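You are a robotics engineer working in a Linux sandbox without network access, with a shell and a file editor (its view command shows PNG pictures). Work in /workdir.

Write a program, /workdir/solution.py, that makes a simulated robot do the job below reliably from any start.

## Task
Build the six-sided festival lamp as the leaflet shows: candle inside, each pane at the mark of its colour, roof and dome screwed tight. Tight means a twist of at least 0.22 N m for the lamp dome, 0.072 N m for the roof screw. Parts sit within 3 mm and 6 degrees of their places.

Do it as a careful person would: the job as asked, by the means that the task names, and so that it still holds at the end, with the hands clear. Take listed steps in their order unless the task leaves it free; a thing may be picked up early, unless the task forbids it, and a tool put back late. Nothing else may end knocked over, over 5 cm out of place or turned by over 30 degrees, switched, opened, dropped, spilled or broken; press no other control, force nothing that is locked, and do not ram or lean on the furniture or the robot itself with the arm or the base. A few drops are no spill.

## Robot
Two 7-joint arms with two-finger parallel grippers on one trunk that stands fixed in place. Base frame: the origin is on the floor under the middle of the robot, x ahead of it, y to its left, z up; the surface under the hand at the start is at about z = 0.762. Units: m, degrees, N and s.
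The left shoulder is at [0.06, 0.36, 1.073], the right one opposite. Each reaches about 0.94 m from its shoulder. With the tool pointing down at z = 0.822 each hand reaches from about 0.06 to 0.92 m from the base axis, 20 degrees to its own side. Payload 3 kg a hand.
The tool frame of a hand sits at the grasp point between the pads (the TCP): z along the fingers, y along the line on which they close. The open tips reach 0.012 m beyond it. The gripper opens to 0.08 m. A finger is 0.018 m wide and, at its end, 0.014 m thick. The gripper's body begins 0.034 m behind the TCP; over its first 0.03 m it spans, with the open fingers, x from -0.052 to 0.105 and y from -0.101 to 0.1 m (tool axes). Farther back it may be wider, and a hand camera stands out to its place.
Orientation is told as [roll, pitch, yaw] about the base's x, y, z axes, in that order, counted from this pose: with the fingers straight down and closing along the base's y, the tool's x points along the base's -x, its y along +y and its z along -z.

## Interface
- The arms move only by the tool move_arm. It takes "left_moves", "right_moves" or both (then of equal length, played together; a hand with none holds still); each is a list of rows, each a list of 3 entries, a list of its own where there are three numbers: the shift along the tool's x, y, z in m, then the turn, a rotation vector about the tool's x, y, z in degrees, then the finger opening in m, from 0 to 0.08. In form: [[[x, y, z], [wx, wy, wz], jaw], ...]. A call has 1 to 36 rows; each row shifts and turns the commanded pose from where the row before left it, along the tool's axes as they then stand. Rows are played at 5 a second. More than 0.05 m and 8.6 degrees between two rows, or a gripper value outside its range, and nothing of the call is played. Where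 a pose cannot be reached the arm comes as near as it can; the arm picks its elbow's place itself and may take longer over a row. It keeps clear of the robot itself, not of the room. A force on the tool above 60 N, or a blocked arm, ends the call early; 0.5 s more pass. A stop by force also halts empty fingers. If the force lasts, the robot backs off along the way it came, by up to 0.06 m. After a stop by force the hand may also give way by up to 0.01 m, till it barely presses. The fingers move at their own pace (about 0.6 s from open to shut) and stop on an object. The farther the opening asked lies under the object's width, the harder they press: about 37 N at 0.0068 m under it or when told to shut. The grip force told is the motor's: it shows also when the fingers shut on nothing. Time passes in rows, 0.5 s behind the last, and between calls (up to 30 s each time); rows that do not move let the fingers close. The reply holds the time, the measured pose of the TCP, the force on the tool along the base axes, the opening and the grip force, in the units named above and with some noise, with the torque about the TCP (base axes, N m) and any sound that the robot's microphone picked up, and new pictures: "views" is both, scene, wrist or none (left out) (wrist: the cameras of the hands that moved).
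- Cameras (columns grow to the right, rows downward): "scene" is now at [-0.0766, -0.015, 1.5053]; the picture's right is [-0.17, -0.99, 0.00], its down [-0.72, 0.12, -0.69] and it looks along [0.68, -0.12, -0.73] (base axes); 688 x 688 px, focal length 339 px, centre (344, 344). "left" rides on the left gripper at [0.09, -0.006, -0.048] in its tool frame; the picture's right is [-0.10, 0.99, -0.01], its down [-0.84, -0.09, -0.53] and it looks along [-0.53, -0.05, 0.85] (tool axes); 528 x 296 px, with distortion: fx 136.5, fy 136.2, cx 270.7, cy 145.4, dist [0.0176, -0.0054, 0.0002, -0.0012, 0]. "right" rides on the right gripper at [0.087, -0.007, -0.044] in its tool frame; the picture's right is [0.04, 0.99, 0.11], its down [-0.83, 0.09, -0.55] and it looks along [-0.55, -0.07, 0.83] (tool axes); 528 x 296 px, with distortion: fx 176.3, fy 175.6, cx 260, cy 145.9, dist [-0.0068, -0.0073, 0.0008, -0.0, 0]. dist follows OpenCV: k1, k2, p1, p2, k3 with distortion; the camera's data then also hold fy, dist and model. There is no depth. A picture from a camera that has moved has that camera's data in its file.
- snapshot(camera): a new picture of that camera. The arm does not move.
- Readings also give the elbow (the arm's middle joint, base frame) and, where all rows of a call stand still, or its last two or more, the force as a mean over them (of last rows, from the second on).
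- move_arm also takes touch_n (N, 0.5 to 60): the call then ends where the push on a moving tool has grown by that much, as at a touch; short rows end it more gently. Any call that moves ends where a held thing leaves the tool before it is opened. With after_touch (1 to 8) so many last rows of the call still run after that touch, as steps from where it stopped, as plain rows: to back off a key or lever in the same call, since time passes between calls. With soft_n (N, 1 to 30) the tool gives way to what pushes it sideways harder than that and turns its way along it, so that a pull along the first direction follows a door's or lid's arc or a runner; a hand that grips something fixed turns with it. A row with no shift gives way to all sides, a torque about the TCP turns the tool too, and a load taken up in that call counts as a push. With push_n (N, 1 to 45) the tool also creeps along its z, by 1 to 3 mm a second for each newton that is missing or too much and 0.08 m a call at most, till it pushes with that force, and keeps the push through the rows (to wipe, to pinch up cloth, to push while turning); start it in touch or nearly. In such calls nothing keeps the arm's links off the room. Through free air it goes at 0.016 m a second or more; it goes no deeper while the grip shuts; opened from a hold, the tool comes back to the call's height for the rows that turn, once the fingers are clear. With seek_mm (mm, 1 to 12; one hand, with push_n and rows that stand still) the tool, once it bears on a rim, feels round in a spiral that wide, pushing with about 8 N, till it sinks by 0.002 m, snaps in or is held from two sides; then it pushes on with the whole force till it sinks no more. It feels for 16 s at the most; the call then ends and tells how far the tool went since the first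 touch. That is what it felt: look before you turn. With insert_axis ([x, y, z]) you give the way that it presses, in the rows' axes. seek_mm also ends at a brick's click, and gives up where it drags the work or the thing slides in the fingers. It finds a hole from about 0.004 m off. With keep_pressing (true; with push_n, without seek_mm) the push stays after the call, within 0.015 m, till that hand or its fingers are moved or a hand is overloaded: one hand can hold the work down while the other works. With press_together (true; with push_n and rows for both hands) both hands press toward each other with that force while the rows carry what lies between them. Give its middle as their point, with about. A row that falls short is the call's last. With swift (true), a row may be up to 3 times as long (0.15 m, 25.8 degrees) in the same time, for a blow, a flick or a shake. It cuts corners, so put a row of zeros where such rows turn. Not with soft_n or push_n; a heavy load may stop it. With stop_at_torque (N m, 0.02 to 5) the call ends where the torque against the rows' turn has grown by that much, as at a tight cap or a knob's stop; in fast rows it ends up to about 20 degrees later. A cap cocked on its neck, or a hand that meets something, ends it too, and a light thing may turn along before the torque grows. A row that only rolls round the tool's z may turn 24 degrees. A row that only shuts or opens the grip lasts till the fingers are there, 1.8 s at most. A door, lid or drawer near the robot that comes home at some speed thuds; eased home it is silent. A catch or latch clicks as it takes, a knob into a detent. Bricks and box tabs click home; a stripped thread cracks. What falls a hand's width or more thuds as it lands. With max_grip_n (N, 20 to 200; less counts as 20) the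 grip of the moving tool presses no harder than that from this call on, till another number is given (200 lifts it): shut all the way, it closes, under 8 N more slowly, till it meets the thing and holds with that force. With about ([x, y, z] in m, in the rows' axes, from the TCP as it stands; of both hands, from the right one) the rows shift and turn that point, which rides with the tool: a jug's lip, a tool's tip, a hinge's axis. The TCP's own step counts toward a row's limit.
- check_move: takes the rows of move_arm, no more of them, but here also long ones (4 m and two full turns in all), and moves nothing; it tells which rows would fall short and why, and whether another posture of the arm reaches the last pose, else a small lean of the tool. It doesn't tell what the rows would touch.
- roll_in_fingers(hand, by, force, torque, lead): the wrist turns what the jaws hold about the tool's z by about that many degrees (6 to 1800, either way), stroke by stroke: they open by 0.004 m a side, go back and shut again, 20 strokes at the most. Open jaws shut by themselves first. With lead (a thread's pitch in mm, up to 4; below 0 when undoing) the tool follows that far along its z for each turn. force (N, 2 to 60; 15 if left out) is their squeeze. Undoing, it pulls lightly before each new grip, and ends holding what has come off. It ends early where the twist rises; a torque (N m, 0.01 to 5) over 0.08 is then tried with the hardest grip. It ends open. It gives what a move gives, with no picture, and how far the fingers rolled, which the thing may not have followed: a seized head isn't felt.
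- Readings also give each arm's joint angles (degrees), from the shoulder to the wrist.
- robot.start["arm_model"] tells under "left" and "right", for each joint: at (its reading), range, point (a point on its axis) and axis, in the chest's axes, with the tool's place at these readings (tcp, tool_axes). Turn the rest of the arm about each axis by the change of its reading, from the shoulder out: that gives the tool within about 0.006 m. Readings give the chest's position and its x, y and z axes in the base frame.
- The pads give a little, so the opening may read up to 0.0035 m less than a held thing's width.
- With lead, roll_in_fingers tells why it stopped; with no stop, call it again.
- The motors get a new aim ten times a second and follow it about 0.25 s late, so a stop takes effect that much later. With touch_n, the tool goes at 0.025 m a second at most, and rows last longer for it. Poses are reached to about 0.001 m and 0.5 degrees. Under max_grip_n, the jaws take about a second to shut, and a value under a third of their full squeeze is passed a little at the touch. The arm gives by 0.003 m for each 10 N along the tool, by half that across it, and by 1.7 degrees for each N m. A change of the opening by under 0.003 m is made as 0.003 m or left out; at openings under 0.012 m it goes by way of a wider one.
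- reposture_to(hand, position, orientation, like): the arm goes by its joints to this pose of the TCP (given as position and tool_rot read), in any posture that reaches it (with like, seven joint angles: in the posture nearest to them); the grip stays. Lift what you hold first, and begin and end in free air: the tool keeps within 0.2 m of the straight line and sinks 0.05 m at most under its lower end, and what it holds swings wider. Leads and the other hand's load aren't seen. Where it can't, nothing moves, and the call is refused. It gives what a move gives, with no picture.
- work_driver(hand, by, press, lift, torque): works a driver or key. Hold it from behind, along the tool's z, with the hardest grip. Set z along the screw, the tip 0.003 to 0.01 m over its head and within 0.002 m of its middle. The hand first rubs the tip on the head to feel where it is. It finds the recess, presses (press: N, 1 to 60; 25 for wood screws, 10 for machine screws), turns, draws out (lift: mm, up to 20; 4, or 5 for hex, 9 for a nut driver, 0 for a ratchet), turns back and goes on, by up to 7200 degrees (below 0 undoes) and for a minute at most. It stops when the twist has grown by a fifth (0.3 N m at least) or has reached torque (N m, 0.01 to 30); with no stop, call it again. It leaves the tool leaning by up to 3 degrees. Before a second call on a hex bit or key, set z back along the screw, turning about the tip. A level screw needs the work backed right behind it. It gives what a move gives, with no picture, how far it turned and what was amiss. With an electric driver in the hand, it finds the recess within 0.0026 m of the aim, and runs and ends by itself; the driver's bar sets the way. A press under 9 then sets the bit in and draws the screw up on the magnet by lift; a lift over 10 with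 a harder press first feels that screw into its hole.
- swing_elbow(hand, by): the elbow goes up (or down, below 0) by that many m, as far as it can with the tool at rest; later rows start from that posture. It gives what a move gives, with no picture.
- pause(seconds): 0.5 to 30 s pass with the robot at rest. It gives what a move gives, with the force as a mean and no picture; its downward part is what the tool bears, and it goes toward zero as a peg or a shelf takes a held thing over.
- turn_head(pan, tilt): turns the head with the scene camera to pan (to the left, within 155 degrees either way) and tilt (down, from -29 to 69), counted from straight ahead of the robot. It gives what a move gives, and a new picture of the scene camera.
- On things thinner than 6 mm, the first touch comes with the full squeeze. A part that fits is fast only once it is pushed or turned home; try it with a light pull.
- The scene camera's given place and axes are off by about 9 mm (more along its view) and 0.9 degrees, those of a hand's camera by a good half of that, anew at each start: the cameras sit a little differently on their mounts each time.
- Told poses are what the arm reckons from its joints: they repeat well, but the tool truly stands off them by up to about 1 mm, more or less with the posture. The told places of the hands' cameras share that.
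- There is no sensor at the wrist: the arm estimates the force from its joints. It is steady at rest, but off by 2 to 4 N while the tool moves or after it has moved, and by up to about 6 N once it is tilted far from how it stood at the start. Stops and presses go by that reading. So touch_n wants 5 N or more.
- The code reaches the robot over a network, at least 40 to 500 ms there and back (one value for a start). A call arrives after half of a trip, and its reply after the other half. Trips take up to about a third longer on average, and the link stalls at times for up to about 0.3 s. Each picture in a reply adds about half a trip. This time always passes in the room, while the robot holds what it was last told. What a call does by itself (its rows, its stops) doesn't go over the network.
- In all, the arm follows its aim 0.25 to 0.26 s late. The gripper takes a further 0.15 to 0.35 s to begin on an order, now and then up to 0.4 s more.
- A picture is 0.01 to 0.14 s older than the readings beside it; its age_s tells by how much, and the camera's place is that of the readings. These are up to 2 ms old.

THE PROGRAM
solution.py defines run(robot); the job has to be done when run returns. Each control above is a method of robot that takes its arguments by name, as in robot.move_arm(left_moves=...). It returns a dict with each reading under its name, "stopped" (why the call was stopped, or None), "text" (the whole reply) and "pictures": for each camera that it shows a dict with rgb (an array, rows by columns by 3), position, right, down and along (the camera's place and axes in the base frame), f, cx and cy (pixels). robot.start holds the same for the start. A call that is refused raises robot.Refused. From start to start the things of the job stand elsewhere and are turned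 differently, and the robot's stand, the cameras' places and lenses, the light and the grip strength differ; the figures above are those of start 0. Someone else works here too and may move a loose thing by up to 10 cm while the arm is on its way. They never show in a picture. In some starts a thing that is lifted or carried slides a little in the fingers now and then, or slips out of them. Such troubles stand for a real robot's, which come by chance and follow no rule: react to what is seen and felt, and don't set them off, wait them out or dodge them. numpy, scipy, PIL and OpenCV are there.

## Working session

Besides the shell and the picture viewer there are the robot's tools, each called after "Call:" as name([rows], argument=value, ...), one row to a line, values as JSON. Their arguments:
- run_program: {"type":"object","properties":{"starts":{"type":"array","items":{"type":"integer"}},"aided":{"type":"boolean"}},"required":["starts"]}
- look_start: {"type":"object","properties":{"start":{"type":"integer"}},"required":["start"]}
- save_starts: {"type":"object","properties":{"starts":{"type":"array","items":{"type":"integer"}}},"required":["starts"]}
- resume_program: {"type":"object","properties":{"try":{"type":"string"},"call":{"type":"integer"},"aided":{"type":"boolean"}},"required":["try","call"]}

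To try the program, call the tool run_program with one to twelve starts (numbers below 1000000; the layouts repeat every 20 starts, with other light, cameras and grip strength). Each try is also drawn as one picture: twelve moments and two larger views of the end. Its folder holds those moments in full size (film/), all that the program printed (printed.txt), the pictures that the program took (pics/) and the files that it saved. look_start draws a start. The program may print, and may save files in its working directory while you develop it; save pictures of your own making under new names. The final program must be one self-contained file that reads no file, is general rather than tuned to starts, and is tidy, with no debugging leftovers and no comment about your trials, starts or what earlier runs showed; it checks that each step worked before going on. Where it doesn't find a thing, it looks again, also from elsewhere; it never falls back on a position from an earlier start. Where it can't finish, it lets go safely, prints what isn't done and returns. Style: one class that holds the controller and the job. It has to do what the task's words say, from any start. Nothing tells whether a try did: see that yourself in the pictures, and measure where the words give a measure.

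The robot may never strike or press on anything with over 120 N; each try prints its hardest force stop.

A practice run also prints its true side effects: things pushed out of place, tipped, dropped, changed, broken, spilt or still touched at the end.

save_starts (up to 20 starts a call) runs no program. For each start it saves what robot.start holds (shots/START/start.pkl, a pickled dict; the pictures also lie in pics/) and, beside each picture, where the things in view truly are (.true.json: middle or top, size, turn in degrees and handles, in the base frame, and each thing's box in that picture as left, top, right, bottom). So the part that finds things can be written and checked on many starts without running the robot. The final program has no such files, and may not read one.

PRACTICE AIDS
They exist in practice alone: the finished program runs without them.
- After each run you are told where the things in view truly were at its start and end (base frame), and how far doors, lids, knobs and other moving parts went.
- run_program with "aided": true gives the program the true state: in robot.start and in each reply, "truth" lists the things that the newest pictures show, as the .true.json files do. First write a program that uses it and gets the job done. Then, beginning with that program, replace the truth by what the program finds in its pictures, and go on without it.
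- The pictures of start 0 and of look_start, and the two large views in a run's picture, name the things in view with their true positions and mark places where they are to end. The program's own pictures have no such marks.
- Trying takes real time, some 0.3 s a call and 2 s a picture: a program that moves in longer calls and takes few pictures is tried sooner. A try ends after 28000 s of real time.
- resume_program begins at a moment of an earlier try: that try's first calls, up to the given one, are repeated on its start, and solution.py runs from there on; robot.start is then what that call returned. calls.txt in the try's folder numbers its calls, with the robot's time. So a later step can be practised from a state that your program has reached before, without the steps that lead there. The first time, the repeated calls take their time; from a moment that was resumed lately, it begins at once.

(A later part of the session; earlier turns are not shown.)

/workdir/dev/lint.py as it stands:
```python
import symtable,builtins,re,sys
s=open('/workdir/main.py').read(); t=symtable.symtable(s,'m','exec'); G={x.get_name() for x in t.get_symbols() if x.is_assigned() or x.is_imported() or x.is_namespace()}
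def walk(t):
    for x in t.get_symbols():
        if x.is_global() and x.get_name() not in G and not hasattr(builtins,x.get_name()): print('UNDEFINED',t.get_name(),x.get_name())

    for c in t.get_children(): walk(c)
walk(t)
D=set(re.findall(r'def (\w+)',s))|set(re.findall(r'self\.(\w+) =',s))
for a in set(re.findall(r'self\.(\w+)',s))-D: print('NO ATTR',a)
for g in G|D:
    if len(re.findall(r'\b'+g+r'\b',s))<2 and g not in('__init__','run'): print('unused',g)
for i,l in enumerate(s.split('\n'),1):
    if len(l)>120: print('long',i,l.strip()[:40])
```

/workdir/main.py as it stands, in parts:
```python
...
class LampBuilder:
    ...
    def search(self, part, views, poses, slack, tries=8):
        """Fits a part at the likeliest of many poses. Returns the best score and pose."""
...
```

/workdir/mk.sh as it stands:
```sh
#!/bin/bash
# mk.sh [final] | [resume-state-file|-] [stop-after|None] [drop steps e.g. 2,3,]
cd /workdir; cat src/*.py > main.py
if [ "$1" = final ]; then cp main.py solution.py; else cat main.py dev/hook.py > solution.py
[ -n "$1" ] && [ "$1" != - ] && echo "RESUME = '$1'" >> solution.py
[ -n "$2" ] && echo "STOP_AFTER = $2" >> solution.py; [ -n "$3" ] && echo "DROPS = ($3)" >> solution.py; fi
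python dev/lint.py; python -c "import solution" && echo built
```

```bash
cd /workdir && cat dev/hook.py | head -120; cat dev/sh.sh; cat dev/lg.sh; ./mk.sh
```

```text
# ======== DEV HOOK (not part of the final program)
import pickle as _pk, sys as _sys, time as _time, traceback as _tb
RESUME = None
STOP_AFTER = None
DROPS = ()
def _six(T): return np.r_[T[:3,3],Rotation.from_matrix(T[:3,:3]).as_euler('xyz',degrees=True)].round(1).tolist()
class _Spy:
    def __init__(s, robot): s.r=robot; s.start=robot.start; s.Refused=robot.Refused; s.n=0; s.log=open('log.txt','w'); s.rec=[]; s.keep('start',{},robot.start); s.truth=robot.start.get('truth')
    def say(s,*a): print(*a,file=s.log,flush=True)
    def keep(s,name,kw,rep):
        r=dict(rep); r['pictures']={c:{k:v for k,v in p.items() if k!='rgb'} for c,p in (rep.get('pictures') or {}).items()}; s.rec.append((name,kw,r))
    def __getattr__(s,name):
        f=getattr(s.r,name)
        def g(**kw):
            s.n+=1; st=[x.name for x in _tb.extract_stack()[:-1] if x.name not in('call','w','run','build','attempt','<module>','<listcomp>','step','_run_code','_run_module_as_main','move','rest')][-4:]
            try: rep=f(**kw)
            except s.Refused as e: s.say(s.n,name,'REFUSED',e); s.rec.append((name,kw,None)); raise
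            s.keep(name,kw,rep); s.truth=rep.get('truth') or s.truth
            if name=='check_move':
                if 'short' in rep['text']: s.say(s.n,'check',rep['text'][:150])
                return rep
            h=kw.get('hand') or ('left' if 'left_moves' in kw else 'right')
            x=' | '.join(x for x in rep['text'].split('\n') if not x.startswith(('t:','left_','right_','chest','head','pictures','truth','left joints','right joints','stops so'))).replace("the force on the tool changed by as much as was asked; the commanded pose now lies on the row's line, as far along as the tool got",'TOUCH')
            s.say(s.n,f"t{rep['t']:.0f}",h[0],'>'.join(st),(np.array(rep[h+'_position'])*1000).round(1).tolist(),rep[h+'_tool_rot'],'F',rep[h+'_contact_force'],'Mz',rep[h+'_ft_torque'][2],f"w{rep[h+'_grip_width']*1000:.1f}",'PIC' if rep.get('pictures') else '',x[:330])
            return rep
        return g
def run(robot):
    spy=_Spy(robot); b=LampBuilder(spy); t0=_time.time(); sc=[]
    def true(p):
        key={'screw':'roof screw','roof':'lamp roof','screwdriver':'electric cross screwdriver'}.get(p.name,p.name.replace(' pane',' mosaic pane'))
        T=[t for t in spy.truth or [] if t['name'].endswith(key) and 'foot_top_z' in t]
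        if not T or p.pose is None: return ''
        W=b.where(p); z=p.shape.corners[:,2].max()/2 if p.name!='screwdriver' else 153; c=carry(W,(0,0,z)); t=min(T,key=lambda t:norm(np.array(t['centre'])*1000-c))
        return f"err {(c-np.array(t['centre'])*1000).round(1).tolist()} yaw {(heading(W)-t['yaw']+45)%90-45:.1f} lean {lean(W):.1f}/{t['tilt']}"
    def wrap(name):
        f=getattr(b,name)
        def w(p,*a,**k):
            r=f(p,*a,**k); spy.say('    search',p.name,'HELD' if p.hand else '',r,[round(float(x[0]),2) for x in a],_six(p.pose) if p.pose is not None else None,true(p)); return r
        setattr(b,name,w)
    wrap('accept')
    steps=b.steps(); att=b.attempt; first=0
    if RESUME:
        def gap(f):
            r=_pk.load(open(f.rsplit('/',1)[0]+'/rec.pkl','rb'))[_pk.load(open(f,'rb'))['_n']][2]
            return norm(np.subtract(r['right_position'],robot.start['right_position']))
        S=_pk.load(open(min(RESUME.split(','),key=gap) if ',' in RESUME else RESUME,'rb')); first=S.pop('_k'); spy.n=S.pop('_n')
        for p,q in zip(b.parts,S.pop('_parts')): p.__dict__.update(q)
        b.__dict__.update(S)
    names=[s[0] for s in steps]; b.steps=lambda: steps[first:first-STOP_AFTER if STOP_AFTER and STOP_AFTER<0 else STOP_AFTER]
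    def attempt(name,*a):
        if name in names:
            k=spy.k=names.index(name); S={x:getattr(b,x) for x in b.__dict__ if x in('cameras','openings','board','marks','empty')}
            _pk.dump({**S,'_k':k,'_n':spy.n,'_parts':[{x:getattr(p,x) for x in('pose','hand','spot','seat','source')} for p in b.parts]},open(f'state{k}.pkl','wb'))
            spy.say(f'=== {k} {name} (call {spy.n})')
        r=att(name,*a)
        for x in('votes','checked'):
            if hasattr(b,x): spy.say('   ',x,np.array(getattr(b,x)).tolist()); delattr(b,x)
        if name==names[0]: spy.say('   ',b.marks,[(h,b.cameras[h].error.round(1).tolist(),b.cameras[h].white.round(2).tolist()) for h in SIDE])
        return r
    b.attempt=attempt; spy.k=first
    lift0=b.lift; dropped=set()
    def lift(h,height,**kw):
        k=spy.k
        if height==75 and k in DROPS and k not in dropped and not b.lies(b.held(h)[0]):
            dropped.add(k); rng=np.random.default_rng(); p=b.held(h)[0]; lift0(h,30,**kw)
            if p.name=='screw': b.move(h,pose(rng.uniform(8,40),rng.uniform(-20,20),25)@b.tool(h)@pose(yaw=rng.uniform(-30,60))@pose(pitch=rng.choice([-25,25])))
            else: b.move(h,b.tool(h)@pose(0,0,-5,roll=rng.choice([-1,1])*(rng.uniform(1.5,3) if p.name!='candle' else 32)))
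            b.openings[h]=p.opening; b.rest(h,2); lift0(h,25,**kw); b.openings[h]=0; b.rest(h,6)
        return lift0(h,height,**kw)
    b.lift=lift
    import builtins
    globals()['print']=lambda *a,**k: builtins.print(*a,**k) if k else (builtins.print(f'[{spy.n}]',*a),spy.say('!!!',*a))
    try: globals()['experiment'](b,spy) if 'experiment' in globals() else b.build()
    except Exception: print(_tb.format_exc()[-900:])
    finally:
        _pk.dump(spy.rec,open('rec.pkl','wb')); print(f"sim {b.reply['t']:.0f}s real {_time.time()-t0:.0f}s")
#!/bin/bash
# short log
/workdir/dev/lg.sh $1 $2 $3 ${4:-200} | grep -v "travel \[.*w[0-9.]* *$" | sed -E 's/ Mz [-0-9.]*//; s/[a-z_>]*picture (.*) F \[[^]]*\]/\1/; s/ [a-z_]*>[a-z_]*>([a-z_]*>[a-z_]*) / \1 /; s/stopped in row ([0-9]*) \([a-z ]*\):/r\1/' | awk '!/ check /|| c++<3'
#!/bin/bash
# lg.sh run from to : show the log between two call numbers
awk -v a=$2 -v b=$3 '/^[0-9]/{n=$1} n>=a&&n<=b' /workdir/runs/$1/log.txt | sed -E "s/, /,/g; s/(left|right) joints allow[^]]*\]( \| )?//; s/stops so far[^|]*(\| )?//; s/_run[a-z_]*>//g; s/>move / /; s/>rest / /" | cut -c1-${4:-210}
built
```

Call:
run_program(starts=[305,306])

```text
start 305: the program ran to its end; ended at 1001 s after 423 calls; force stops 0; side effects: none; picture: runs/073_start305/film.png
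truly, at the start (base frame, m): yellow mosaic pane middle [0.52, 0.244, 0.841], turned 152.0 degrees; red mosaic pane middle [0.375, 0.226, 0.841], turned -177.0 degrees; blue mosaic pane middle [0.349, 0.116, 0.841], turned 108.0 degrees; yellow mosaic pane middle [0.434, 0.216, 0.841], turned 39.0 degrees; red mosaic pane middle [0.432, 0.108, 0.841], turned -1.0 degrees; blue mosaic pane middle [0.531, 0.126, 0.841], turned 96.0 degrees; battery candle middle [0.465, -0.174, 0.837], turned -39.0 degrees; lamp roof middle [0.424, -0.358, 0.807], turned 75.0 degrees; roof screw middle [0.354, -0.198, 0.804], turned 113.0 degrees; roof screw middle [0.356, -0.228, 0.804], turned -86.0 degrees; lamp dome middle [0.569, -0.227, 0.824], turned -16.0 degrees; electric cross screwdriver middle [0.575, -0.389, 0.948], turned -86.0 degrees; way bar (green end pushed in: it drives in; red: o middle [0.571, -0.39, 0.897], slid to 0.005 (shut -0.005, open 0.005); electric cross screwdriver shaft middle [0.577, -0.389, 0.844], turned to 0.0 degrees (shut 0.0, open 360.0); tool block middle [0.577, -0.389, 0.824], turned -86.0 degrees; lamp frame middle [0.489, -0.059, 0.85], turned -86.0 degrees
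truly, at the end (base frame, m): yellow mosaic pane middle [0.432, -0.061, 0.857], turned 93.0 degrees; red mosaic pane middle [0.515, -0.006, 0.857], turned 153.0 degrees; blue mosaic pane middle [0.521, -0.105, 0.857], turned 33.0 degrees; yellow mosaic pane middle [0.547, -0.053, 0.857], turned 93.0 degrees; red mosaic pane middle [0.463, -0.108, 0.857], turned 153.0 degrees; blue mosaic pane middle [0.458, -0.01, 0.857], turned 33.0 degrees; battery candle middle [0.49, -0.057, 0.853], turned -38.0 degrees; lamp roof middle [0.49, -0.057, 0.923], turned 94.0 degrees; lamp dome middle [0.49, -0.057, 0.95], turned 19.0 degrees; electric cross screwdriver middle [0.574, -0.387, 0.948], turned -86.0 degrees; way bar (green end pushed in: it drives in; red: o middle [0.57, -0.388, 0.897], slid to 0.005 (shut -0.005, open 0.005); electric cross screwdriver shaft middle [0.576, -0.389, 0.844], turned to -3696.5 degrees (shut 0.0, open 360.0); tool block middle [0.577, -0.389, 0.824], turned -86.0 degrees
truly, parts that move: way bar (green end pushed in: it drives in; red: o slides from -5 (shut) to 5 (open) mm: 5 at the start, 5 to 5 on the way, 5 at the end; electric cross screwdriver shaft turns from 0 (shut) to 360 (open) degrees: 0 at the start, -3696.5 to 0 on the way, -3696.5 at the end
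[423] The lamp is built.
[423] sim 1001s real 1649s

start 306: the program ran to its end; ended at 402 s after 230 calls; force stops 0; side effects: none; picture: runs/073_start306/film.png
truly, at the start (base frame, m): blue mosaic pane middle [0.692, 0.124, 0.802], turned 74.0 degrees; red mosaic pane middle [0.622, 0.13, 0.802], turned 172.0 degrees; yellow mosaic pane middle [0.527, 0.014, 0.802], turned -10.0 degrees; blue mosaic pane middle [0.607, 0.013, 0.802], turned -12.0 degrees; red mosaic pane middle [0.686, 0.004, 0.802], turned 170.0 degrees; yellow mosaic pane middle [0.543, 0.136, 0.802], turned 12.0 degrees; battery candle middle [0.54, -0.289, 0.798], turned -174.0 degrees; lamp roof middle [0.516, -0.487, 0.769], turned 172.0 degrees; lamp dome middle [0.714, -0.321, 0.785], turned -99.0 degrees; electric cross screwdriver middle [0.679, -0.455, 0.909], turned -94.0 degrees; way bar (green end pushed in: it drives in; red: o middle [0.675, -0.456, 0.858], slid to 0.005 (shut -0.005, open 0.005); tool block middle [0.681, -0.458, 0.785], turned -93.0 degrees; lamp frame middle [0.63, -0.153, 0.811], turned -92.0 degrees; lamp board middle [0.61, -0.16, 0.754], turned -93.0 degrees; festival lamp leaflet middle [0.901, -0.236, 0.873], turned -90.0 degrees
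truly, at the end (base frame, m): blue mosaic pane middle [0.573, -0.151, 0.818], turned -92.0 degrees; red mosaic pane middle [0.622, 0.13, 0.802], turned 172.0 degrees; yellow mosaic pane middle [0.527, 0.014, 0.802], turned -10.0 degrees; blue mosaic pane middle [0.607, 0.013, 0.802], turned -12.0 degrees; red mosaic pane middle [0.686, 0.004, 0.802], turned 170.0 degrees; yellow mosaic pane middle [0.543, 0.136, 0.802], turned 12.0 degrees; battery candle middle [0.629, -0.154, 0.814], turned 156.0 degrees; lamp roof middle [0.517, -0.487, 0.769], turned 172.0 degrees; lamp dome middle [0.714, -0.321, 0.785], turned -99.0 degrees; electric cross screwdriver middle [0.679, -0.455, 0.909], turned -94.0 degrees; way bar (green end pushed in: it drives in; red: o middle [0.675, -0.456, 0.858], slid to 0.005 (shut -0.005, open 0.005); electric cross screwdriver shaft middle [0.681, -0.458, 0.805], turned to 0.1 degrees (shut 0.0, open 360.0); tool block middle [0.681, -0.458, 0.785], turned -93.0 degrees
truly, parts that move: way bar (green end pushed in: it drives in; red: o slides from -5 (shut) to 5 (open) mm: 5 at the start, 5 to 5 on the way, 5 at the end; electric cross screwdriver shaft turns from 0 (shut) to 360 (open) degrees: 0.1 at the start, 0.1 to 0.1 on the way, 0.1 at the end
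[108] Trouble with pane 2: the blue pane catches -3 mm down its grooves
[118] Trouble with pane 2: the blue pane catches -3 mm down its grooves
[135] Trouble with pane 2: the blue pane catches 8 mm down its grooves
[151] Trouble with pane 2: the blue pane catches 8 mm down its grooves
[167] Trouble with pane 2: the blue pane catches 7 mm down its grooves
[182] Trouble with pane 2: the blue pane catches 7 mm down its grooves
[192] Trouble with pane 2: the blue pane catches 5 mm down its grooves
[204] Trouble with pane 2: the blue pane catches 5 mm down its grooves
[214] Trouble with pane 2: the blue pane catches 5 mm down its grooves
[224] Trouble with pane 2: the blue pane catches 5 mm down its grooves
[230] Not done: pane 2, pane 3, pane 4, pane 5, pane 6, checking the frame, the roof, starting screw 1, starting screw 2, tightening screw 1, tightening screw 2, putting the screwdriver back, the dome, tightening the dome, checking the dome
[230] sim 402s real 612s
```

```bash
cd /workdir; grep -n "===\|^    " runs/073_start306/log.txt | head -40 | cut -c1-260; dev/sh.sh 073_start306 59 136 170
```

```text
1:=== 0 finding the parts (call 0)
2:    search frame  True [0.71] [632.2, -147.4, 740.5, 0.0, 0.0, -2.2] 
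18:    search red pane  True [0.78] [685.8, 3.7, 750.1, 0.3, 0.3, 170.0] 
19:    search yellow pane  True [0.8] [526.3, 12.9, 750.0, 0.3, -0.1, 169.3] 
20:    search blue pane  True [0.76] [691.9, 123.8, 749.6, -0.2, -0.1, 73.8] 
21:    search red pane  True [0.74] [621.3, 129.8, 749.3, 0.0, 0.1, 172.3] 
22:    search yellow pane  True [0.76] [542.4, 135.7, 750.2, -0.1, 0.1, 11.6] 
23:    search blue pane  True [0.72] [606.6, 12.5, 749.8, 0.4, 0.1, 167.8] 
41:    search screwdriver  True [0.62] [680.8, -457.8, 756.6, -0.8, -0.9, -4.5] 
42:    search tool block  True [0.8] [680.8, -457.9, 750.9, 0.0, 0.0, -3.0] 
43:    search candle  True [0.78] [539.7, -289.5, 751.0, 0.0, 0.0, -2.5] 
44:    search roof  True [0.81] [516.5, -485.9, 750.8, -0.0, 0.0, 82.0] 
45:    search dome  True [0.62] [714.3, -321.2, 750.9, 0.0, -0.0, 7.3] 
46:    search screw holder  True [0.82] [478.8, -298.2, 751.3, -0.0, 0.0, -3.6] 
47:    search pane stand  True [0.67] [714.6, 126.9, 751.0, 0.0, 0.0, -3.9] 
48:    search pane stand  True [0.64] [708.0, 6.5, 751.0, 0.0, -0.0, -3.4] 
49:    search pane stand  True [0.61] [619.4, 12.0, 750.8, 0.0, 0.0, -3.8] 
50:    search pane stand  False [0.44] None 
51:    search pane stand  False [0.44] None 
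52:    search pane stand  False [0.44] None 
53:    ['blue', 'red', 'yellow', 'blue', 'red', 'yellow'] [('left', [-7.6, 1.1, 6.5, 0.2, -0.2, 0.1], [1.0, 0.9800000190734863, 1.0199999809265137]), ('right', [4.2, -2.3, -4.7, 0.0, 0.3, -0.1], [1.059999942779541, 0.9700000286102295, 0.9700000286102295])]
54:=== 1 the candle (call 32)
59:    search candle  True [0.79, 0.7] [539.1, -290.1, 750.6, 0.0, -0.0, -2.5] 
69:    search candle HELD True [0.75] [-1.6, -0.2, 75.1, -178.7, 0.6, -105.0] 
70:    search frame  True [0.83, 0.72] [630.0, -153.3, 750.5, 0.1, 0.0, -2.5] 
81:=== 2 pane 1 (call 57)
89:    search blue pane  True [0.94, 0.82] [692.0, 123.7, 749.4, -0.1, 0.4, 73.5] 
99:    search blue pane HELD True [0.79] [0.2, 0.1, 93.8, -180.0, -0.1, 180.0] 
100:    search frame  True [0.89, 0.77] [629.0, -153.5, 749.5, 0.1, 0.0, -2.5] 
116:=== 3 pane 2 (call 90)
122:    search blue pane  True [0.86, 0.71] [607.8, 13.5, 749.7, -0.2, -0.2, 168.4] 
131:    search blue pane HELD True [0.61] [-15.2, 0.2, 106.3, 179.8, -9.5, 0.1] 
132:    search frame  True [0.85, 0.74] [630.0, -153.2, 749.9, 0.1, 0.0, -2.5] 
142:    search blue pane HELD True [0.79] [-15.1, 3.4, 106.6, 178.9, -9.5, -2.2] 
143:    search frame  True [0.85, 0.74] [629.8, -152.9, 750.1, 0.1, 0.0, -2.5] 
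154:    search blue pane HELD True [0.73] [-14.5, 3.2, 106.9, 178.8, -9.2, -1.5] 
155:    search blue pane HELD True [0.8] [-6.5, 3.4, 119.6, 178.9, -4.9, -2.5] 
156:    search frame  True [0.83, 0.71] [630.1, -152.9, 750.1, 0.1, 0.0, -2.5] 
173:    search blue pane HELD True [0.78] [-6.3, 3.4, 119.3, 179.0, -4.8, -2.6] 
174:    search frame  True [0.85, 0.74] [629.8, -152.9, 750.1, 0.1, 0.0, -2.6] 
59 t128 r make_way>park [596.5,-668.4,1164.4] [-0.1,0.1,20.1] F [-1.3,0.8,-0.3] w56.0  right hand out of reach,approached as far as the arm can: row
60 t130 r make_way>park [593.9,-667.9,1164.4] [0.3,-0.1,20.1] F [0.9,-1.0,-1.4] w56.0  
63 t137 l [672.2,129.8,892.4] [-0.2,0.0,33.8] w22.1 PIC 
65 t140 l [691.1,123.4,877.4] [-0.2,-0.3,73.8] w22.1 PIC 
    search blue pane  True [0.94,0.82] [692.0,123.7,749.4,-0.1,0.4,73.5] 
66 t141 l take>settle [691.5,125.1,872.0] [-0.2,0.2,73.8] F [0.3,-0.1,0.9] w22.1  
67 t142 l take>settle [692.4,124.8,871.9] [-0.2,0.2,73.8] F [0.2,0.3,0.8] w22.1  
68 t144 l take_by_top>take [692.3,124.6,843.5] [-0.1,0.5,73.5] F [0.8,2.1,0.2] w22.1  
69 t146 l take>grip [692.2,124.6,843.4] [-0.1,0.5,73.5] F [0.8,2.1,0.2] w3.9  
70 t148 l lift>lift [692.3,124.0,918.4] [-0.1,0.5,73.4] F [0.4,0.8,-1.2] w3.9  
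73 t154 l [552.2,-148.9,996.3] [-0.1,-0.1,-52.8] w3.9 PIC 
75 t157 l [572.7,-151.1,980.4] [-0.1,0.0,-92.1] w3.9 PIC 
    search blue pane HELD True [0.79] [0.2,0.1,93.8,-180.0,-0.1,180.0] 
    search frame  True [0.89,0.77] [629.0,-153.5,749.5,0.1,0.0,-2.5] 
76 t158 l fit_pane>thread>settle [571.9,-146.3,972.5] [0.0,-6.8,-92.8] F [0.1,-0.6,0.2] w3.9  
77 t159 l fit_pane>thread>settle [572.8,-144.3,972.3] [0.0,-6.8,-92.7] F [-0.4,0.1,-0.5] w3.9  
78 t160 l fit_pane>thread>settle [572.6,-145.5,973.3] [0.0,-6.8,-92.7] F [-0.3,0.5,-0.9] w3.9  
79 t161 l fit_pane>thread>settle [571.6,-145.1,973.3] [0.0,-6.8,-92.7] F [0.2,0.4,-1.1] w3.9  
80 t162 l fit_pane>thread [572.4,-145.3,964.4] [-0.2,-7.3,-92.7] F [0.7,0.3,0.3] w3.9  
81 t164 l fit_pane>thread [572.6,-139.2,965.4] [0.0,-7.2,-92.7] F [0.3,-2.7,-0.8] w3.9  
82 t166 l lift>lift [572.5,-139.5,959.8] [0.0,-7.3,-92.8] F [-0.4,-3.3,1.9] w3.9  
83 t167 l fit_pane>thread [572.4,-150.0,956.2] [-0.1,0.3,-92.2] F [0.0,0.0,-1.3] w3.9  
84 t169 l fit_pane>thread [571.7,-151.1,945.4] [-0.2,0.1,-92.8] F [0.6,1.2,0.5] w3.9  
85 t173 l fit_pane>thread [571.7,-151.2,867.3] [0.1,0.0,-92.4] F [-0.1,1.5,0.8] w3.9  
86 t175 l fit_pane>thread [572.1,-151.3,859.7] [0.0,-0.2,-92.3] F [0.6,1.0,0.1] w3.9  r7 TOUCH
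87 t177 l fit_pane>let_go>grip [572.2,-151.2,859.7] [0.0,-0.2,-92.3] F [0.4,1.4,0.5] w22.1  
88 t178 l lift>lift [571.6,-151.1,900.0] [0.0,-0.2,-92.4] F [0.5,0.4,-1.9] w22.1  
90 t181 l [591.7,-153.0,914.3] [0.3,-0.1,-132.2] w22.1 PIC 
=== 3 pane 2 (call 90)
94 t195 r [602.8,-5.6,893.1] [-0.4,0.3,27.6] w21.0 PIC 
96 t198 r [606.2,13.6,878.3] [-0.2,-0.3,-12.1] w21.0 PIC 
    search blue pane  True [0.86,0.71] [607.8,13.5,749.7,-0.2,-0.2,168.4] 
97 t199 r take>settle [608.0,12.7,871.5] [-0.2,0.2,-11.6] F [-1.6,2.3,-0.1] w21.0  
98 t202 r take_by_top>take [607.8,13.0,843.0] [0.3,0.2,-11.6] F [-1.1,-0.3,0.2] w21.0  
99 t203 r take>grip [607.7,12.9,842.9] [0.2,0.2,-11.6] F [-1.4,-1.0,0.6] w3.9  
100 t205 r lift>lift [608.2,12.4,917.4] [0.2,0.2,-11.6] F [-0.4,-0.4,-2.6] w2.8  
103 t209 r [666.7,-155.9,993.0] [0.2,0.0,47.7] w2.8 PIC 
105 t212 r [686.2,-155.8,978.9] [-0.1,-0.4,87.1] w2.8 PIC 
    search blue pane HELD True [0.61] [-15.2,0.2,106.3,179.8,-9.5,0.1] 
    search frame  True [0.85,0.74] [630.0,-153.2,749.9,0.1,0.0,-2.5] 
106 t214 r fit_pane>thread>settle [687.4,-161.4,986.9] [0.1,2.5,87.7] F [0.1,2.0,-2.3] w3.1  
107 t215 r fit_pane>thread [686.4,-161.2,985.0] [0.0,2.6,87.8] F [-0.6,-0.2,0.3] w2.8  r3 TOUCH
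108 t216 r fit_pane>lift>lift [687.2,-160.6,984.8] [-0.2,2.8,87.7] F [0.7,-0.4,8.9] w2.8  
!!! Trouble with pane 2: the blue pane catches -3 mm down its grooves
111 t219 r [666.6,-151.1,1003.0] [-5.8,6.9,47.2] w2.8 PIC 
114 t223 r [687.1,-153.5,993.3] [-0.1,9.4,87.4] w2.8 PIC 
    search blue pane HELD True [0.79] [-15.1,3.4,106.6,178.9,-9.5,-2.2] 
    search frame  True [0.85,0.74] [629.8,-152.9,750.1,0.1,0.0,-2.5] 
115 t226 r fit_pane>thread>settle [687.7,-160.6,987.6] [-1.3,2.3,85.2] F [-1.0,1.5,-2.2] w2.8  
116 t227 r fit_pane>thread>settle [687.5,-161.5,987.4] [-1.3,2.3,85.2] F [0.1,2.3,-0.8] w2.8  
117 t229 r fit_pane>thread [687.7,-160.7,984.9] [-1.3,2.3,85.2] F [1.0,0.8,1.3] w2.8  r3 TOUCH
118 t229 r fit_pane>lift>lift [688.1,-160.2,984.7] [-1.5,2.5,85.2] F [-0.4,-0.4,9.5] w3.1  
!!! Trouble with pane 2: the blue pane catches -3 mm down its grooves
121 t233 r [667.1,-149.6,1003.7] [-6.7,6.5,45.2] w3.1 PIC 
124 t237 r [687.9,-153.5,993.6] [-1.6,9.4,85.0] w2.8 PIC 
    search blue pane HELD True [0.73] [-14.5,3.2,106.9,178.8,-9.2,-1.5] 
    search blue pane HELD True [0.8] [-6.5,3.4,119.6,178.9,-4.9,-2.5] 
    search frame  True [0.83,0.71] [630.1,-152.9,750.1,0.1,0.0,-2.5] 
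125 t239 r fit_pane>thread>settle [688.2,-162.9,999.7] [-1.2,-2.5,85.2] F [-1.2,0.6,0.2] w2.8  
126 t240 r fit_pane>thread>settle [686.8,-163.8,999.4] [-1.2,-2.4,85.2] F [-0.4,1.7,-1.9] w2.8  
127 t241 r fit_pane>thread [687.6,-164.3,991.4] [-0.7,-2.5,84.6] F [-1.8,0.5,-0.5] w2.8  
128 t243 r fit_pane>thread [688.0,-170.0,992.5] [-1.0,-2.1,85.0] F [-0.2,0.3,-2.2] w2.8  
129 t244 r lift>lift [688.3,-170.0,986.6] [-0.9,-2.1,84.9] F [-0.7,0.2,-0.7] w2.8  
130 t246 r fit_pane>thread [688.1,-155.6,983.9] [-1.5,4.7,84.9] F [0.3,-1.9,0.2] w2.8  
131 t247 r fit_pane>thread [688.5,-155.7,983.9] [-1.3,4.7,84.9] F [-1.0,-1.3,-0.9] w2.8  r4 TOUCH
132 t249 r fit_pane>thread [688.3,-156.3,983.9] [-1.4,4.7,84.9] F [-1.3,-0.3,-0.1] w3.1  r5 TOUCH
133 t250 r fit_pane>thread [687.8,-157.7,984.0] [-1.4,4.7,84.9] F [-0.7,-0.2,0.3] w3.1  r4 TOUCH
134 t252 r fit_pane>thread [687.9,-158.9,983.8] [-1.3,5.0,84.9] F [-0.6,0.5,-0.7] w3.1  r4 TOUCH
135 t252 r fit_pane>lift>lift [688.1,-158.5,983.7] [-1.4,5.1,84.9] F [-1.8,-0.3,5.6] w3.1  
!!! Trouble with pane 2: the blue pane catches 8 mm down its grooves
```

```bash
cd /workdir && cat src/60_look.py; cat dev/lab.py; cat dev/t31.py
```

```text
    # ------------------------------------------------------------ looking about

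    def picture(self, hand):
        self.rest(hand, views="wrist")
        return next(view for view in self.views if view.name == hand)

    def picture_from(self, hand, place):
        """A picture from a tool pose, or from as near to it as reach and room allow."""
        while self.room(hand, self.within_reach(hand, place)[None])[0] < 2:
            place = pose(z=10) @ place
        self.travel(hand, self.within_reach(hand, place))
        return self.picture(hand)

    def picture_beside(self, hand, place):
        """A picture from a little round to the freer side of a tool pose, drawn away to see past the load."""
        bulk = sum(part.bulk for part in self.held(hand))
        sides = np.array([place @ pose(0, 20 * way, -15, 40 * way) @ pose(-bulk, 2 * bulk * way) for way in (1, -1)])
        return self.picture_from(hand, sides[self.merits(hand, sides, enough=2).argmax()])

    def look_around(self, hand, point, distance, yaws=(0, 80, 160)):
        """Pictures of a point from several sides."""
        places = [pose(yaw=-SIDE[hand] * yaw) @ DOWN for yaw in yaws]
        aim = carry(self.cameras[hand].mount, (0, 0, distance))
        return [self.picture_from(hand, pose(*point - carry(place, aim)) @ place) for place in places]

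    def look_at_lamp(self, hand):
        """Pictures of the lamp from several sides, from which the frame is measured anew."""
        self.make_way(hand)
        self.locate(hand, self.frame)
        views = self.look_around(hand, carry(self.frame.pose, (0, 0, 60)), 250, (130, 60, -10))
        self.track(self.frame, views)
        return views

    def scan(self, part, views, spot, reach, fallen=False):
        """Searches pictures for a part that stands, or lies, within reach of a spot. Returns a score and pose."""
        steps = np.arange(-reach, reach + 1, part.grid * (1.6 if fallen else 1))
        origin = pose(*spot[:2, 3], self.board[2, 3], heading(self.board))
        if part.seat is not None:
            poses = spread_out(origin, steps, steps, [0], self.frame.turns, [part.seat])
        elif fallen:
            rests = [toppled(part.shape, *angles) for angles in part.falls]
            poses = spread_out(origin, steps, steps, 2 * np.array(part.levels), range(0, 360, 12), rests)
        else:
            poses = spread_out(origin, steps, steps, part.levels, part.turns)
        spots = carry(inv(self.board), poses[:, :3, 3])[:, :2]
        poses[(abs(spots - BOARD_MIDDLE) > BOARD_HALF).any(1), 2, 3] -= BOARD_THICKNESS
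        if part.seat is None:
            poses[norm(spots, axis=1) < 80, 2, 3] += part.perches[int(fallen)]
        before_leaflet = spots[:, 0] < max(LEAFLET[0, 0], spots[:, 0].min() + 10)
        return self.search(part, views, poses[before_leaflet], part.fallen_slack if fallen else part.slack)

    def locate(self, hand, part):
        """If a part's place isn't known, looks around where it was last, then from other places over the board.

        It has to show from two sides, and what is doubtful gets a closer look.
        """
        def ground(spot):
            on_roof = self.roof.seat is not None and apart(spot, self.board) < 80
            return np.r_[spot[:2, 3], self.board[2, 3] + 20 + ROOF_SEAT * on_roof]

        def guesses(views, spot, reach):
            found = [self.scan(part, views, spot, reach, fallen) for fallen in sorted({False, bool(part.falls)})]
            return [(score * (sum(self.tone_score(part, [view], place[None])[0] > 0.1 for view in views) > 1), place)
                    for score, place in found]

        if part.pose is not None:
            return
        spots = [self.board @ pose(x, y) for x in (-130, 40) for y in range(-360, 361, 180)]
        for spot in [part.spot] + sorted(spots, key=lambda spot: apart(spot, part.spot))[:4]:
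            self.make_way(hand)
            far = self.look_around(hand, ground(spot), part.distance)
            found = guesses(far, spot, 80 + part.distance / 4)
            for score, place in sorted(found, key=itemgetter(0), reverse=True):
                if -0.13 < score - part.least < 0.17:
                    middle = place @ pose(z=part.shape.top / 2)
                    close = self.look_around(hand, ground(middle), 0.65 * part.distance, (120, 40, -40))
                    found = guesses(far + close, middle, 10 * part.grid)
                if self.accept(part, *found, head_start=1 if part.shape is SCREW else 1.15):
                    return
        raise RuntimeError(f"the {part.name} is nowhere to be seen")

    def track(self, part, views):
        """Measures a part anew, where it stood or else nearby. What is built goes along with its part."""
        fallen = lean(part.pose) > 12
        slack = BUILT_SLACK if part.seat is not None else part.fallen_slack if fallen else part.slack
        stayed, here = self.rate(part, views, part.pose, slack)
        moved, there = self.scan(part, views, part.pose, 110, fallen)
        in_the_air = (part.pose - self.board)[2, 3] > 200
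        moved -= 0.1 * (apart(there, part.pose) > 2.5 * part.grid) + in_the_air
        found = self.accept(part, (1.15 * stayed, here), (moved, there), head_start=1)
        if found and part.seat is None:
            found = self.rate(part, views[-1:], part.pose, BUILT_SLACK)[0] > 0.7 * part.least
        if not found:
            part.spot, part.pose = part.pose, None
            raise RuntimeError(f"the {part.name} isn't where it was seen")
        if part.seat is not None:
            lamp = part.pose @ inv(part.seat)
            for other in self.built():
                other.pose = lamp @ other.seat

    def in_fingers(self, part, views):
        """The score and pose of a held part: as it was taken to be, or slid down and turned between the pads."""
        pivot = 0, 0, np.clip(carry(part.pose, part.shape.corners)[:, 2].min(), 0, 10)
        slides = spread_out(pose(), [0], [0], part.grid * np.arange(-2, 9) / 2,
                            rests=[turn((0, tilt, 0), pivot) for tilt in range(-24, 25, 2)])
        # A thin part is seen end-on, so its distance from the camera is best left as it was taken.
        slack = 0.1 if self.jaw(part.hand) < 10 else 1.5, 0.4, 1.5, 0.4, 1, 1.5
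        stayed, slid = self.rate(part, views, part.pose, slack), self.search(part, views, slides @ part.pose, slack, 3)
        return slid if slid[0] > stayed[0] * (1.35 if part.shape is SCREW else 1.15) else stayed

    def notice_slide(self, part, view):
        """Corrects a held part's pose if a picture shows that it has slid down."""
        score, place = self.in_fingers(part, [view])
        if (place - part.pose)[2, 3] > 2:
            self.accept(part, (score, place))

    def gauge(self, part, views):
        """Measures how a part sits in the fingers. It may have slid even between the pictures."""
        self.accept(part, self.in_fingers(part, views))
        self.notice_slide(part, views[-1])

    def built(self):
        return [part for part in self.parts if part.seat is not None]

    def find_frame(self):
        """Finds the frame roughly with the head camera; between looks, the hands get out of the way."""
        poses = spread_out(pose(), np.arange(350, 800, 6), np.arange(-350, 300, 6), np.arange(670, 900, 30),
                           self.frame.turns)
        for pan in (0, -15, 15, None):
            views = [view for view in self.views if view.name == "scene"]
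            if views and self.accept(self.frame, self.search(self.frame, views, poses, (30, 30, 30, 0.1, 0.1, 8), 16)):
                self.board = self.frame.pose
                return
            if pan is not None:
                for hand in SIDE:
                    self.move(hand, pose(450, 430 * SIDE[hand], max(1150, self.tool(hand)[2, 3])) @ DOWN)
                self.call("turn_head", pan=pan, tilt=47)
        raise RuntimeError("the frame is nowhere to be seen")

    def calibrate(self, hand, close, far):
        """Finds how a hand's camera sits and its colour cast from the fingers, then refines both it and the frame."""
        camera = self.cameras[hand]
        shifts = spread_out(pose(), *[np.arange(-20, 21, 2.0)] * 3)
        scores = sum(self.edge_score(finger, [view], shifts @ finger.pose, 0.7)
                     + 0.3 * self.tone_score(finger, [view], shifts @ finger.pose)
                     for view in close + far for finger in self.fingers(view.jaw))
        self.remount(camera, np.r_[-shifts[scores.argmax(), :3, 3], 0, 0, 0])
        poses = spread_out(self.frame.pose, *[np.arange(-44, 45, 4)] * 3, range(-8, 9, 4))
        self.frame.pose = poses[self.edge_score(self.frame, close, poses, 3).argmax()].astype(float)
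        for views in (close, close, close + far):
            score = self.fit(self.frame, views, (20, 20, 20, 0.05, 0.05, 5), camera=camera)
        if score < self.frame.least:
            raise RuntimeError(f"the {hand} camera doesn't see the frame well")
        self.board = self.frame.pose
        backs = [carry(view.tool @ finger.pose, box([9], [11.5], (-2, 1, 4)))
                 for view in close for finger in self.fingers(view.jaw)]
        grey = np.median(np.vstack([self.sample(view.image, self.project(view, points)[0])
                                    for view, points in zip(np.repeat(close, 2), backs)]), axis=0)
        camera.white = grey / grey.mean()

    def read_marks(self, views):
        """The colour of the mark at each side of the frame."""
        tones = [pane.tone for pane in self.panes]
        votes = np.zeros((6, 6))
        for view, (number, side) in product(views, enumerate(SIDES)):
            points = carry(self.frame.pose @ side, box((68, 71), range(-12, 13, 6), [BASE_TOP]))
            _, rows, columns, _ = self.pixels_of(view, points[self.in_sight(view, points + (0, 0, 1))])
            votes[number] += [self.tone_map(view, tone)[rows, columns].sum() for tone in tones]
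        sides, choices = linear_sum_assignment(-votes)
        if (votes[sides, choices] < np.maximum(votes.max(1) / 2, 3)).any():
            raise RuntimeError("the marks' colours are unclear")
        return [tones[choice] for choice in choices]

    def survey(self):
        """Finds the frame, its marks and the loose parts, and sets up the hands' cameras."""
        self.find_frame()
        loose = {"right": [self.driver, self.block, self.candle, self.roof, self.dome, self.holder], "left": self.panes}
        of_frame = []
        for hand in SIDE:
            self.make_way(hand)
            self.openings[hand] = 80
            far = self.look_around(hand, carry(self.board, (-20, 220 * SIDE[hand], 50)), 340)
            self.openings[hand] = 40
            close = self.look_around(hand, carry(self.board, (0, 0, 60)), 250, (160, 90, 20, -50))
            self.calibrate(hand, close, far)
            of_frame += close
            for part in loose[hand]:
                part.spot, part.pose = self.board @ pose(-20, 250 * SIDE[hand]), None
            for part in loose[hand]:
                self.accept(part, self.scan(part, far, part.spot, 190))
                self.locate(hand, part)
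        for stand in self.stands:
            self.accept(stand, self.scan(stand, far, self.board @ pose(-20, 250), 160))
        self.marks = self.read_marks(of_frame)
        for screw in self.screws:
            screw.spot = self.holder.pose
import sys,glob,pickle,time,numpy as np,cv2
from types import SimpleNamespace as NS
np.set_printoptions(precision=2,suppress=True,linewidth=220)
open('/workdir/main.py','w').write(''.join(open(f).read() for f in sorted(glob.glob('/workdir/src/*.py'))))
sys.path.insert(0,'/workdir'); import main as M
from main import *
def old(run):
    "load an old-style shots.pkl -> builder, views (with .tag,.truth)"
    S=pickle.load(open(f'/workdir/runs/{run}/shots.pkl','rb'))
    b=LampBuilder.__new__(LampBuilder); b.cameras={}; b.parts=[]; V=[]
    for s in S:
        c=s['cam']; b.reply={}
        if c!='scene': b.reply={c+'_position':s['P'],c+'_tool_rot':Rotation.from_matrix(s['R']@np.diag([-1,1,-1])).as_euler('xyz',degrees=True),c+'_grip_width':s['jaw']}
        v=b.view(c,s); v.tag=s['tag']; v.truth=s['truth']; v.rgb=s['rgb']; V.append(v)
    return b,V
def things(V):
    T={}
    for v in V:
        for t in v.truth or []:
            if not any(u['name']==t['name'] and norm(np.subtract(u['centre'],t['centre']))<.006 for u in T.values()): T[len(T)]=t
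    return list(T.values())
def tpose(t,dyaw=0): return pose(t['centre'][0]*1000,t['centre'][1]*1000,t['foot_top_z'][0]*1000,t['yaw']+dyaw)
def part(shape,p,hand=None,**k): return NS(shape=shape,pose=p,hand=hand,**k)
def six(T): return np.r_[T[:3,3],Rotation.from_matrix(T[:3,:3]).as_euler('xyz',degrees=True)]
def draw(b,v,parts,sc=3,box=None,gamma=.75,pad=12):
    L=[]
    for p in parts:
        X,T=b.outline(v,p)
        if len(X): L.append(b.match(v,X,T,1.5)[:3])
    if box is None:
        U=np.vstack([l[0] for l in L]) if L else np.array([[0,0],[100,100]]); box=np.r_[np.maximum(U.min(0)-pad,0),U.max(0)+pad].astype(int)
    im=v.rgb[box[1]:box[3],box[0]:box[2]]
    if sc>30: sc=sc/max(im.shape[:2])
    im=cv2.resize((255*(im/255)**gamma).astype(np.uint8),None,fx=sc,fy=sc,interpolation=cv2.INTER_CUBIC)
    for u,n,o in L:
        for q,e in zip(u,o): cv2.circle(im,tuple((((q-box[:2]+.5)*sc-.5)*16).astype(int).tolist()),20,(0,255,0) if abs(e)<.9 else (255,0,255),-1,cv2.LINE_AA,4)
    return im
def sheet(ims,cols,out='/workdir/tmp/m.png'):
    h=max(i.shape[0] for i in ims); w=max(i.shape[1] for i in ims); R=-(-len(ims)//cols); W=np.zeros((R*h,cols*w,3),np.uint8)
    for k,i in enumerate(ims): W[k//cols*h:k//cols*h+i.shape[0],k%cols*w:k%cols*w+i.shape[1]]=i
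    cv2.imwrite(out,W[...,::-1])
def geofit(make,g,sets,slack,cam=None,rounds=(3,2,1.5,1.5),prior=3):
    "sets: (builder, part, views). fits dict g of shape parameters"
    names=list(g); g0=np.array([g[n] for n in names],float); x=g0.copy()
    for reach in rounds:
        S=make(**dict(zip(names,x))); D=[]
        key=lambda s:np.c_[s.points,abs(s.tangents)]
        for j in range(len(x)):
            S2=make(**dict(zip(names,x+1e-3*(np.arange(len(x))==j)))); d=(S2.points[cKDTree(key(S2)).query(key(S))[1]]-S.points); d-=S.tangents*(d*S.tangents).sum(1)[:,None]; d/=1e-3; d[norm(d,axis=1)>5]=0; D.append(d)
        D=np.array(D); tree=cKDTree(S.points); H=np.eye(len(x))/prior**2; r=-(x-g0)/prior**2; sc=[]
        for b,p,W in sets:
            p.shape=S; c=W[0].camera if cam else None
            sc.append(b.fit(p,W,slack,reach=reach,camera=c)); A=[];O=[];Wt=[]
            for v in W:
                X,_=b.outline(v,p)
                if not len(X): continue
                T=b.seen_at(p,v); i=tree.query(carry(inv(T),X))[1]; a,o,w=b.equations(v,p,p.pose[:3,3],reach)
                A.append(np.c_[a,np.einsum('pnk,nk->np',D[:,i],a[:,:3]@p.pose[:3,:3])]); O.append(o); Wt.append(w)
            A,O,Wt=map(np.concatenate,(A,O,Wt)); t=4*Wt*(O<100)/(1+(2*O/reach)**2)**1.5
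            N=A.T*t@A; y=A.T*t@O; N[:12,:12]+=np.diag(np.r_[slack,M.CAMERA_SLACK if cam else np.full(6,1e-6)]**-2.)
            K=N[12:,:12]@inv(N[:12,:12]); H+=N[12:,12:]-K@N[:12,12:]; r+=y[12:]-K@y[:12]
        x=x+1.3*np.linalg.solve(H,r)
    print({n:round(float(v),2) for n,v in zip(names,x)},'score',np.round(sc,2)); return dict(zip(names,x))
def cal_old(run,k=None):
    cal=pickle.load(open('/workdir/tmp/cal.pkl','rb')); k=int(run.split('start')[1]); b,V=old(run)
    for h in SIDE:
        if h in b.cameras:
            c=b.cameras[h]; e=c.error=cal[k,h][1]; c.mount=pose(*e[:3])@turn(e[3:],c.told[:3,3])@c.told
    return b,V,cal[k,'right'][2]
def load(run,k):
    "builder with the state before step k; b.at(n) gives the view of call n (and takes its readings)"
    d=f'/workdir/runs/{run}/'; R=pickle.load(open(d+'rec.pkl','rb')); S=pickle.load(open(d+f'state{k}.pkl','rb'))
    files={c:iter(sorted(glob.glob(d+f'pics/*_{c}.png'))) for c in('left','right','scene')}
    for _,_,r in R:
        for c,p in (r['pictures'].items() if r else ()): p['file']=next(files[c],None)
    def full(r): return {**r,'pictures':{c:{**p,'rgb':cv2.imread(p['file'])[...,::-1]} for c,p in r['pictures'].items()}}
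    b=LampBuilder(NS(start=full(R[0][2])))
    for p,q in zip(b.parts,S.pop('_parts')): p.__dict__.update(q)
    b.__dict__.update(S); b.R=R
    def at(n):
        r=full(R[n][2]); b.note(r)
        for v in b.views: v.rgb=r['pictures'][v.name]['rgb']; v.truth=r.get('truth')
        return b.views[0]
    b.at=at; return b
def calls(run,pat):
    import re
    return [int(l.split()[0]) for l in open(f'/workdir/runs/{run}/log.txt') if l[0].isdigit() and re.search(pat,l)]
def steps(run):
    import re
    return {int(m[1]):int(m[2]) for l in open(f'/workdir/runs/{run}/log.txt') if (m:=re.match(r'=== (\d+) .*call (\d+)',l))}
from lab import *
run=sys.argv[1]; S=steps(run); off=min(S.values()); b=load(run,min(S))
sheet([b.at(int(n)-off).rgb for n in sys.argv[2:]],2)
```

```bash
cd /workdir; echo; grep -H "pane HELD" runs/0[4-7]*/log.txt | python3 -c "
import sys,re,ast
for l in sys.stdin:
    m=re.search(r'runs/(\S+)/log.*HELD (\w+) (\[.*?\]) (\[.*?\])',l)
    if not m: continue
    p=ast.literal_eval(m[4])
    if abs(p[2]-94)>2.5 or abs(p[4])>2 or abs(p[1])>1.2: print(m[1],m[2],m[3],p)
"; grep -c "pane HELD" runs/0[4-7]*/log.txt | awk -F: '{s+=$2} END{print s}'
```

```text
048_start69 True [0.7, 0.7] [3.4, 0.2, 94.7, 179.7, 2.1, 1.0]
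052_start93 True [0.65, 0.8] [0.8, -0.3, 111.0, -179.8, 0.4, -0.3]
052_start97 True [0.8, 0.56] [31.4, -0.1, 9.3, -90.5, -0.2, 90.2]
055_start96 False [0.16, 0.45] [46.7, 0.0, -14.4, -64.0, -0.0, 90.0]
055_start96 True [0.19, 0.53] [43.2, -1.2, -9.2, -55.6, -0.2, 88.3]
055_start96 True [0.56, 0.68] [43.2, -1.5, -9.2, -53.4, -0.2, 87.9]
055_start96 True [0.9, 0.71] [43.6, -1.4, -9.5, -52.8, -0.1, 88.0]
055_start96 True [0.62, 0.62] [43.8, -1.3, -9.7, -52.8, -0.1, 88.1]
055_start96 True [0.68, 0.68] [44.0, -1.2, -9.8, -52.8, -0.1, 88.3]
055_start96 True [0.62, 0.62] [44.3, -1.3, -10.0, -52.7, -0.2, 88.1]
055_start96 True [0.65, 0.65] [44.6, -1.4, -10.3, -52.7, -0.1, 88.1]
056_start96 True [0.55] [30.0, -0.2, -0.5, -76.0, 0.2, 88.8]
056_start96 True [0.73] [30.5, -0.0, -1.1, -73.6, -0.0, 90.0]
063_start121 True [0.7] [49.5, -0.2, 24.1, -103.2, -0.1, 89.8]
064_start157 True [0.76] [10.6, 0.4, 11.0, -102.4, 0.5, 90.6]
064_start157 True [0.81] [1.0, 0.1, 96.8, 180.0, -0.6, 179.9]
069_start142 True [0.78] [52.5, -0.1, 7.4, -90.2, 0.0, 89.8]
073_start306 True [0.61] [-15.2, 0.2, 106.3, 179.8, -9.5, 0.1]
073_start306 True [0.79] [-15.1, 3.4, 106.6, 178.9, -9.5, -2.2]
073_start306 True [0.73] [-14.5, 3.2, 106.9, 178.8, -9.2, -1.5]
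073_start306 True [0.8] [-6.5, 3.4, 119.6, 178.9, -4.9, -2.5]
073_start306 True [0.78] [-6.3, 3.4, 119.3, 179.0, -4.8, -2.6]
073_start306 True [0.86] [-6.6, 3.8, 119.1, 178.8, -4.9, -2.6]
073_start306 True [0.79] [-6.2, 3.7, 118.7, 178.8, -4.7, -2.7]
073_start306 True [0.78] [-7.1, 3.8, 116.6, 178.7, -5.2, -2.6]
073_start306 True [0.78] [-6.7, 3.7, 116.4, 178.7, -5.0, -2.6]
073_start306 True [0.78] [-6.3, 3.2, 116.2, 179.1, -4.8, -2.9]
073_start306 True [0.77] [-4.8, 3.2, 116.8, 179.1, -4.0, -2.9]
532
```

```bash
cd /workdir/dev && python t31.py 073_start306 103 105 111 114
```

```text
(no output)
```

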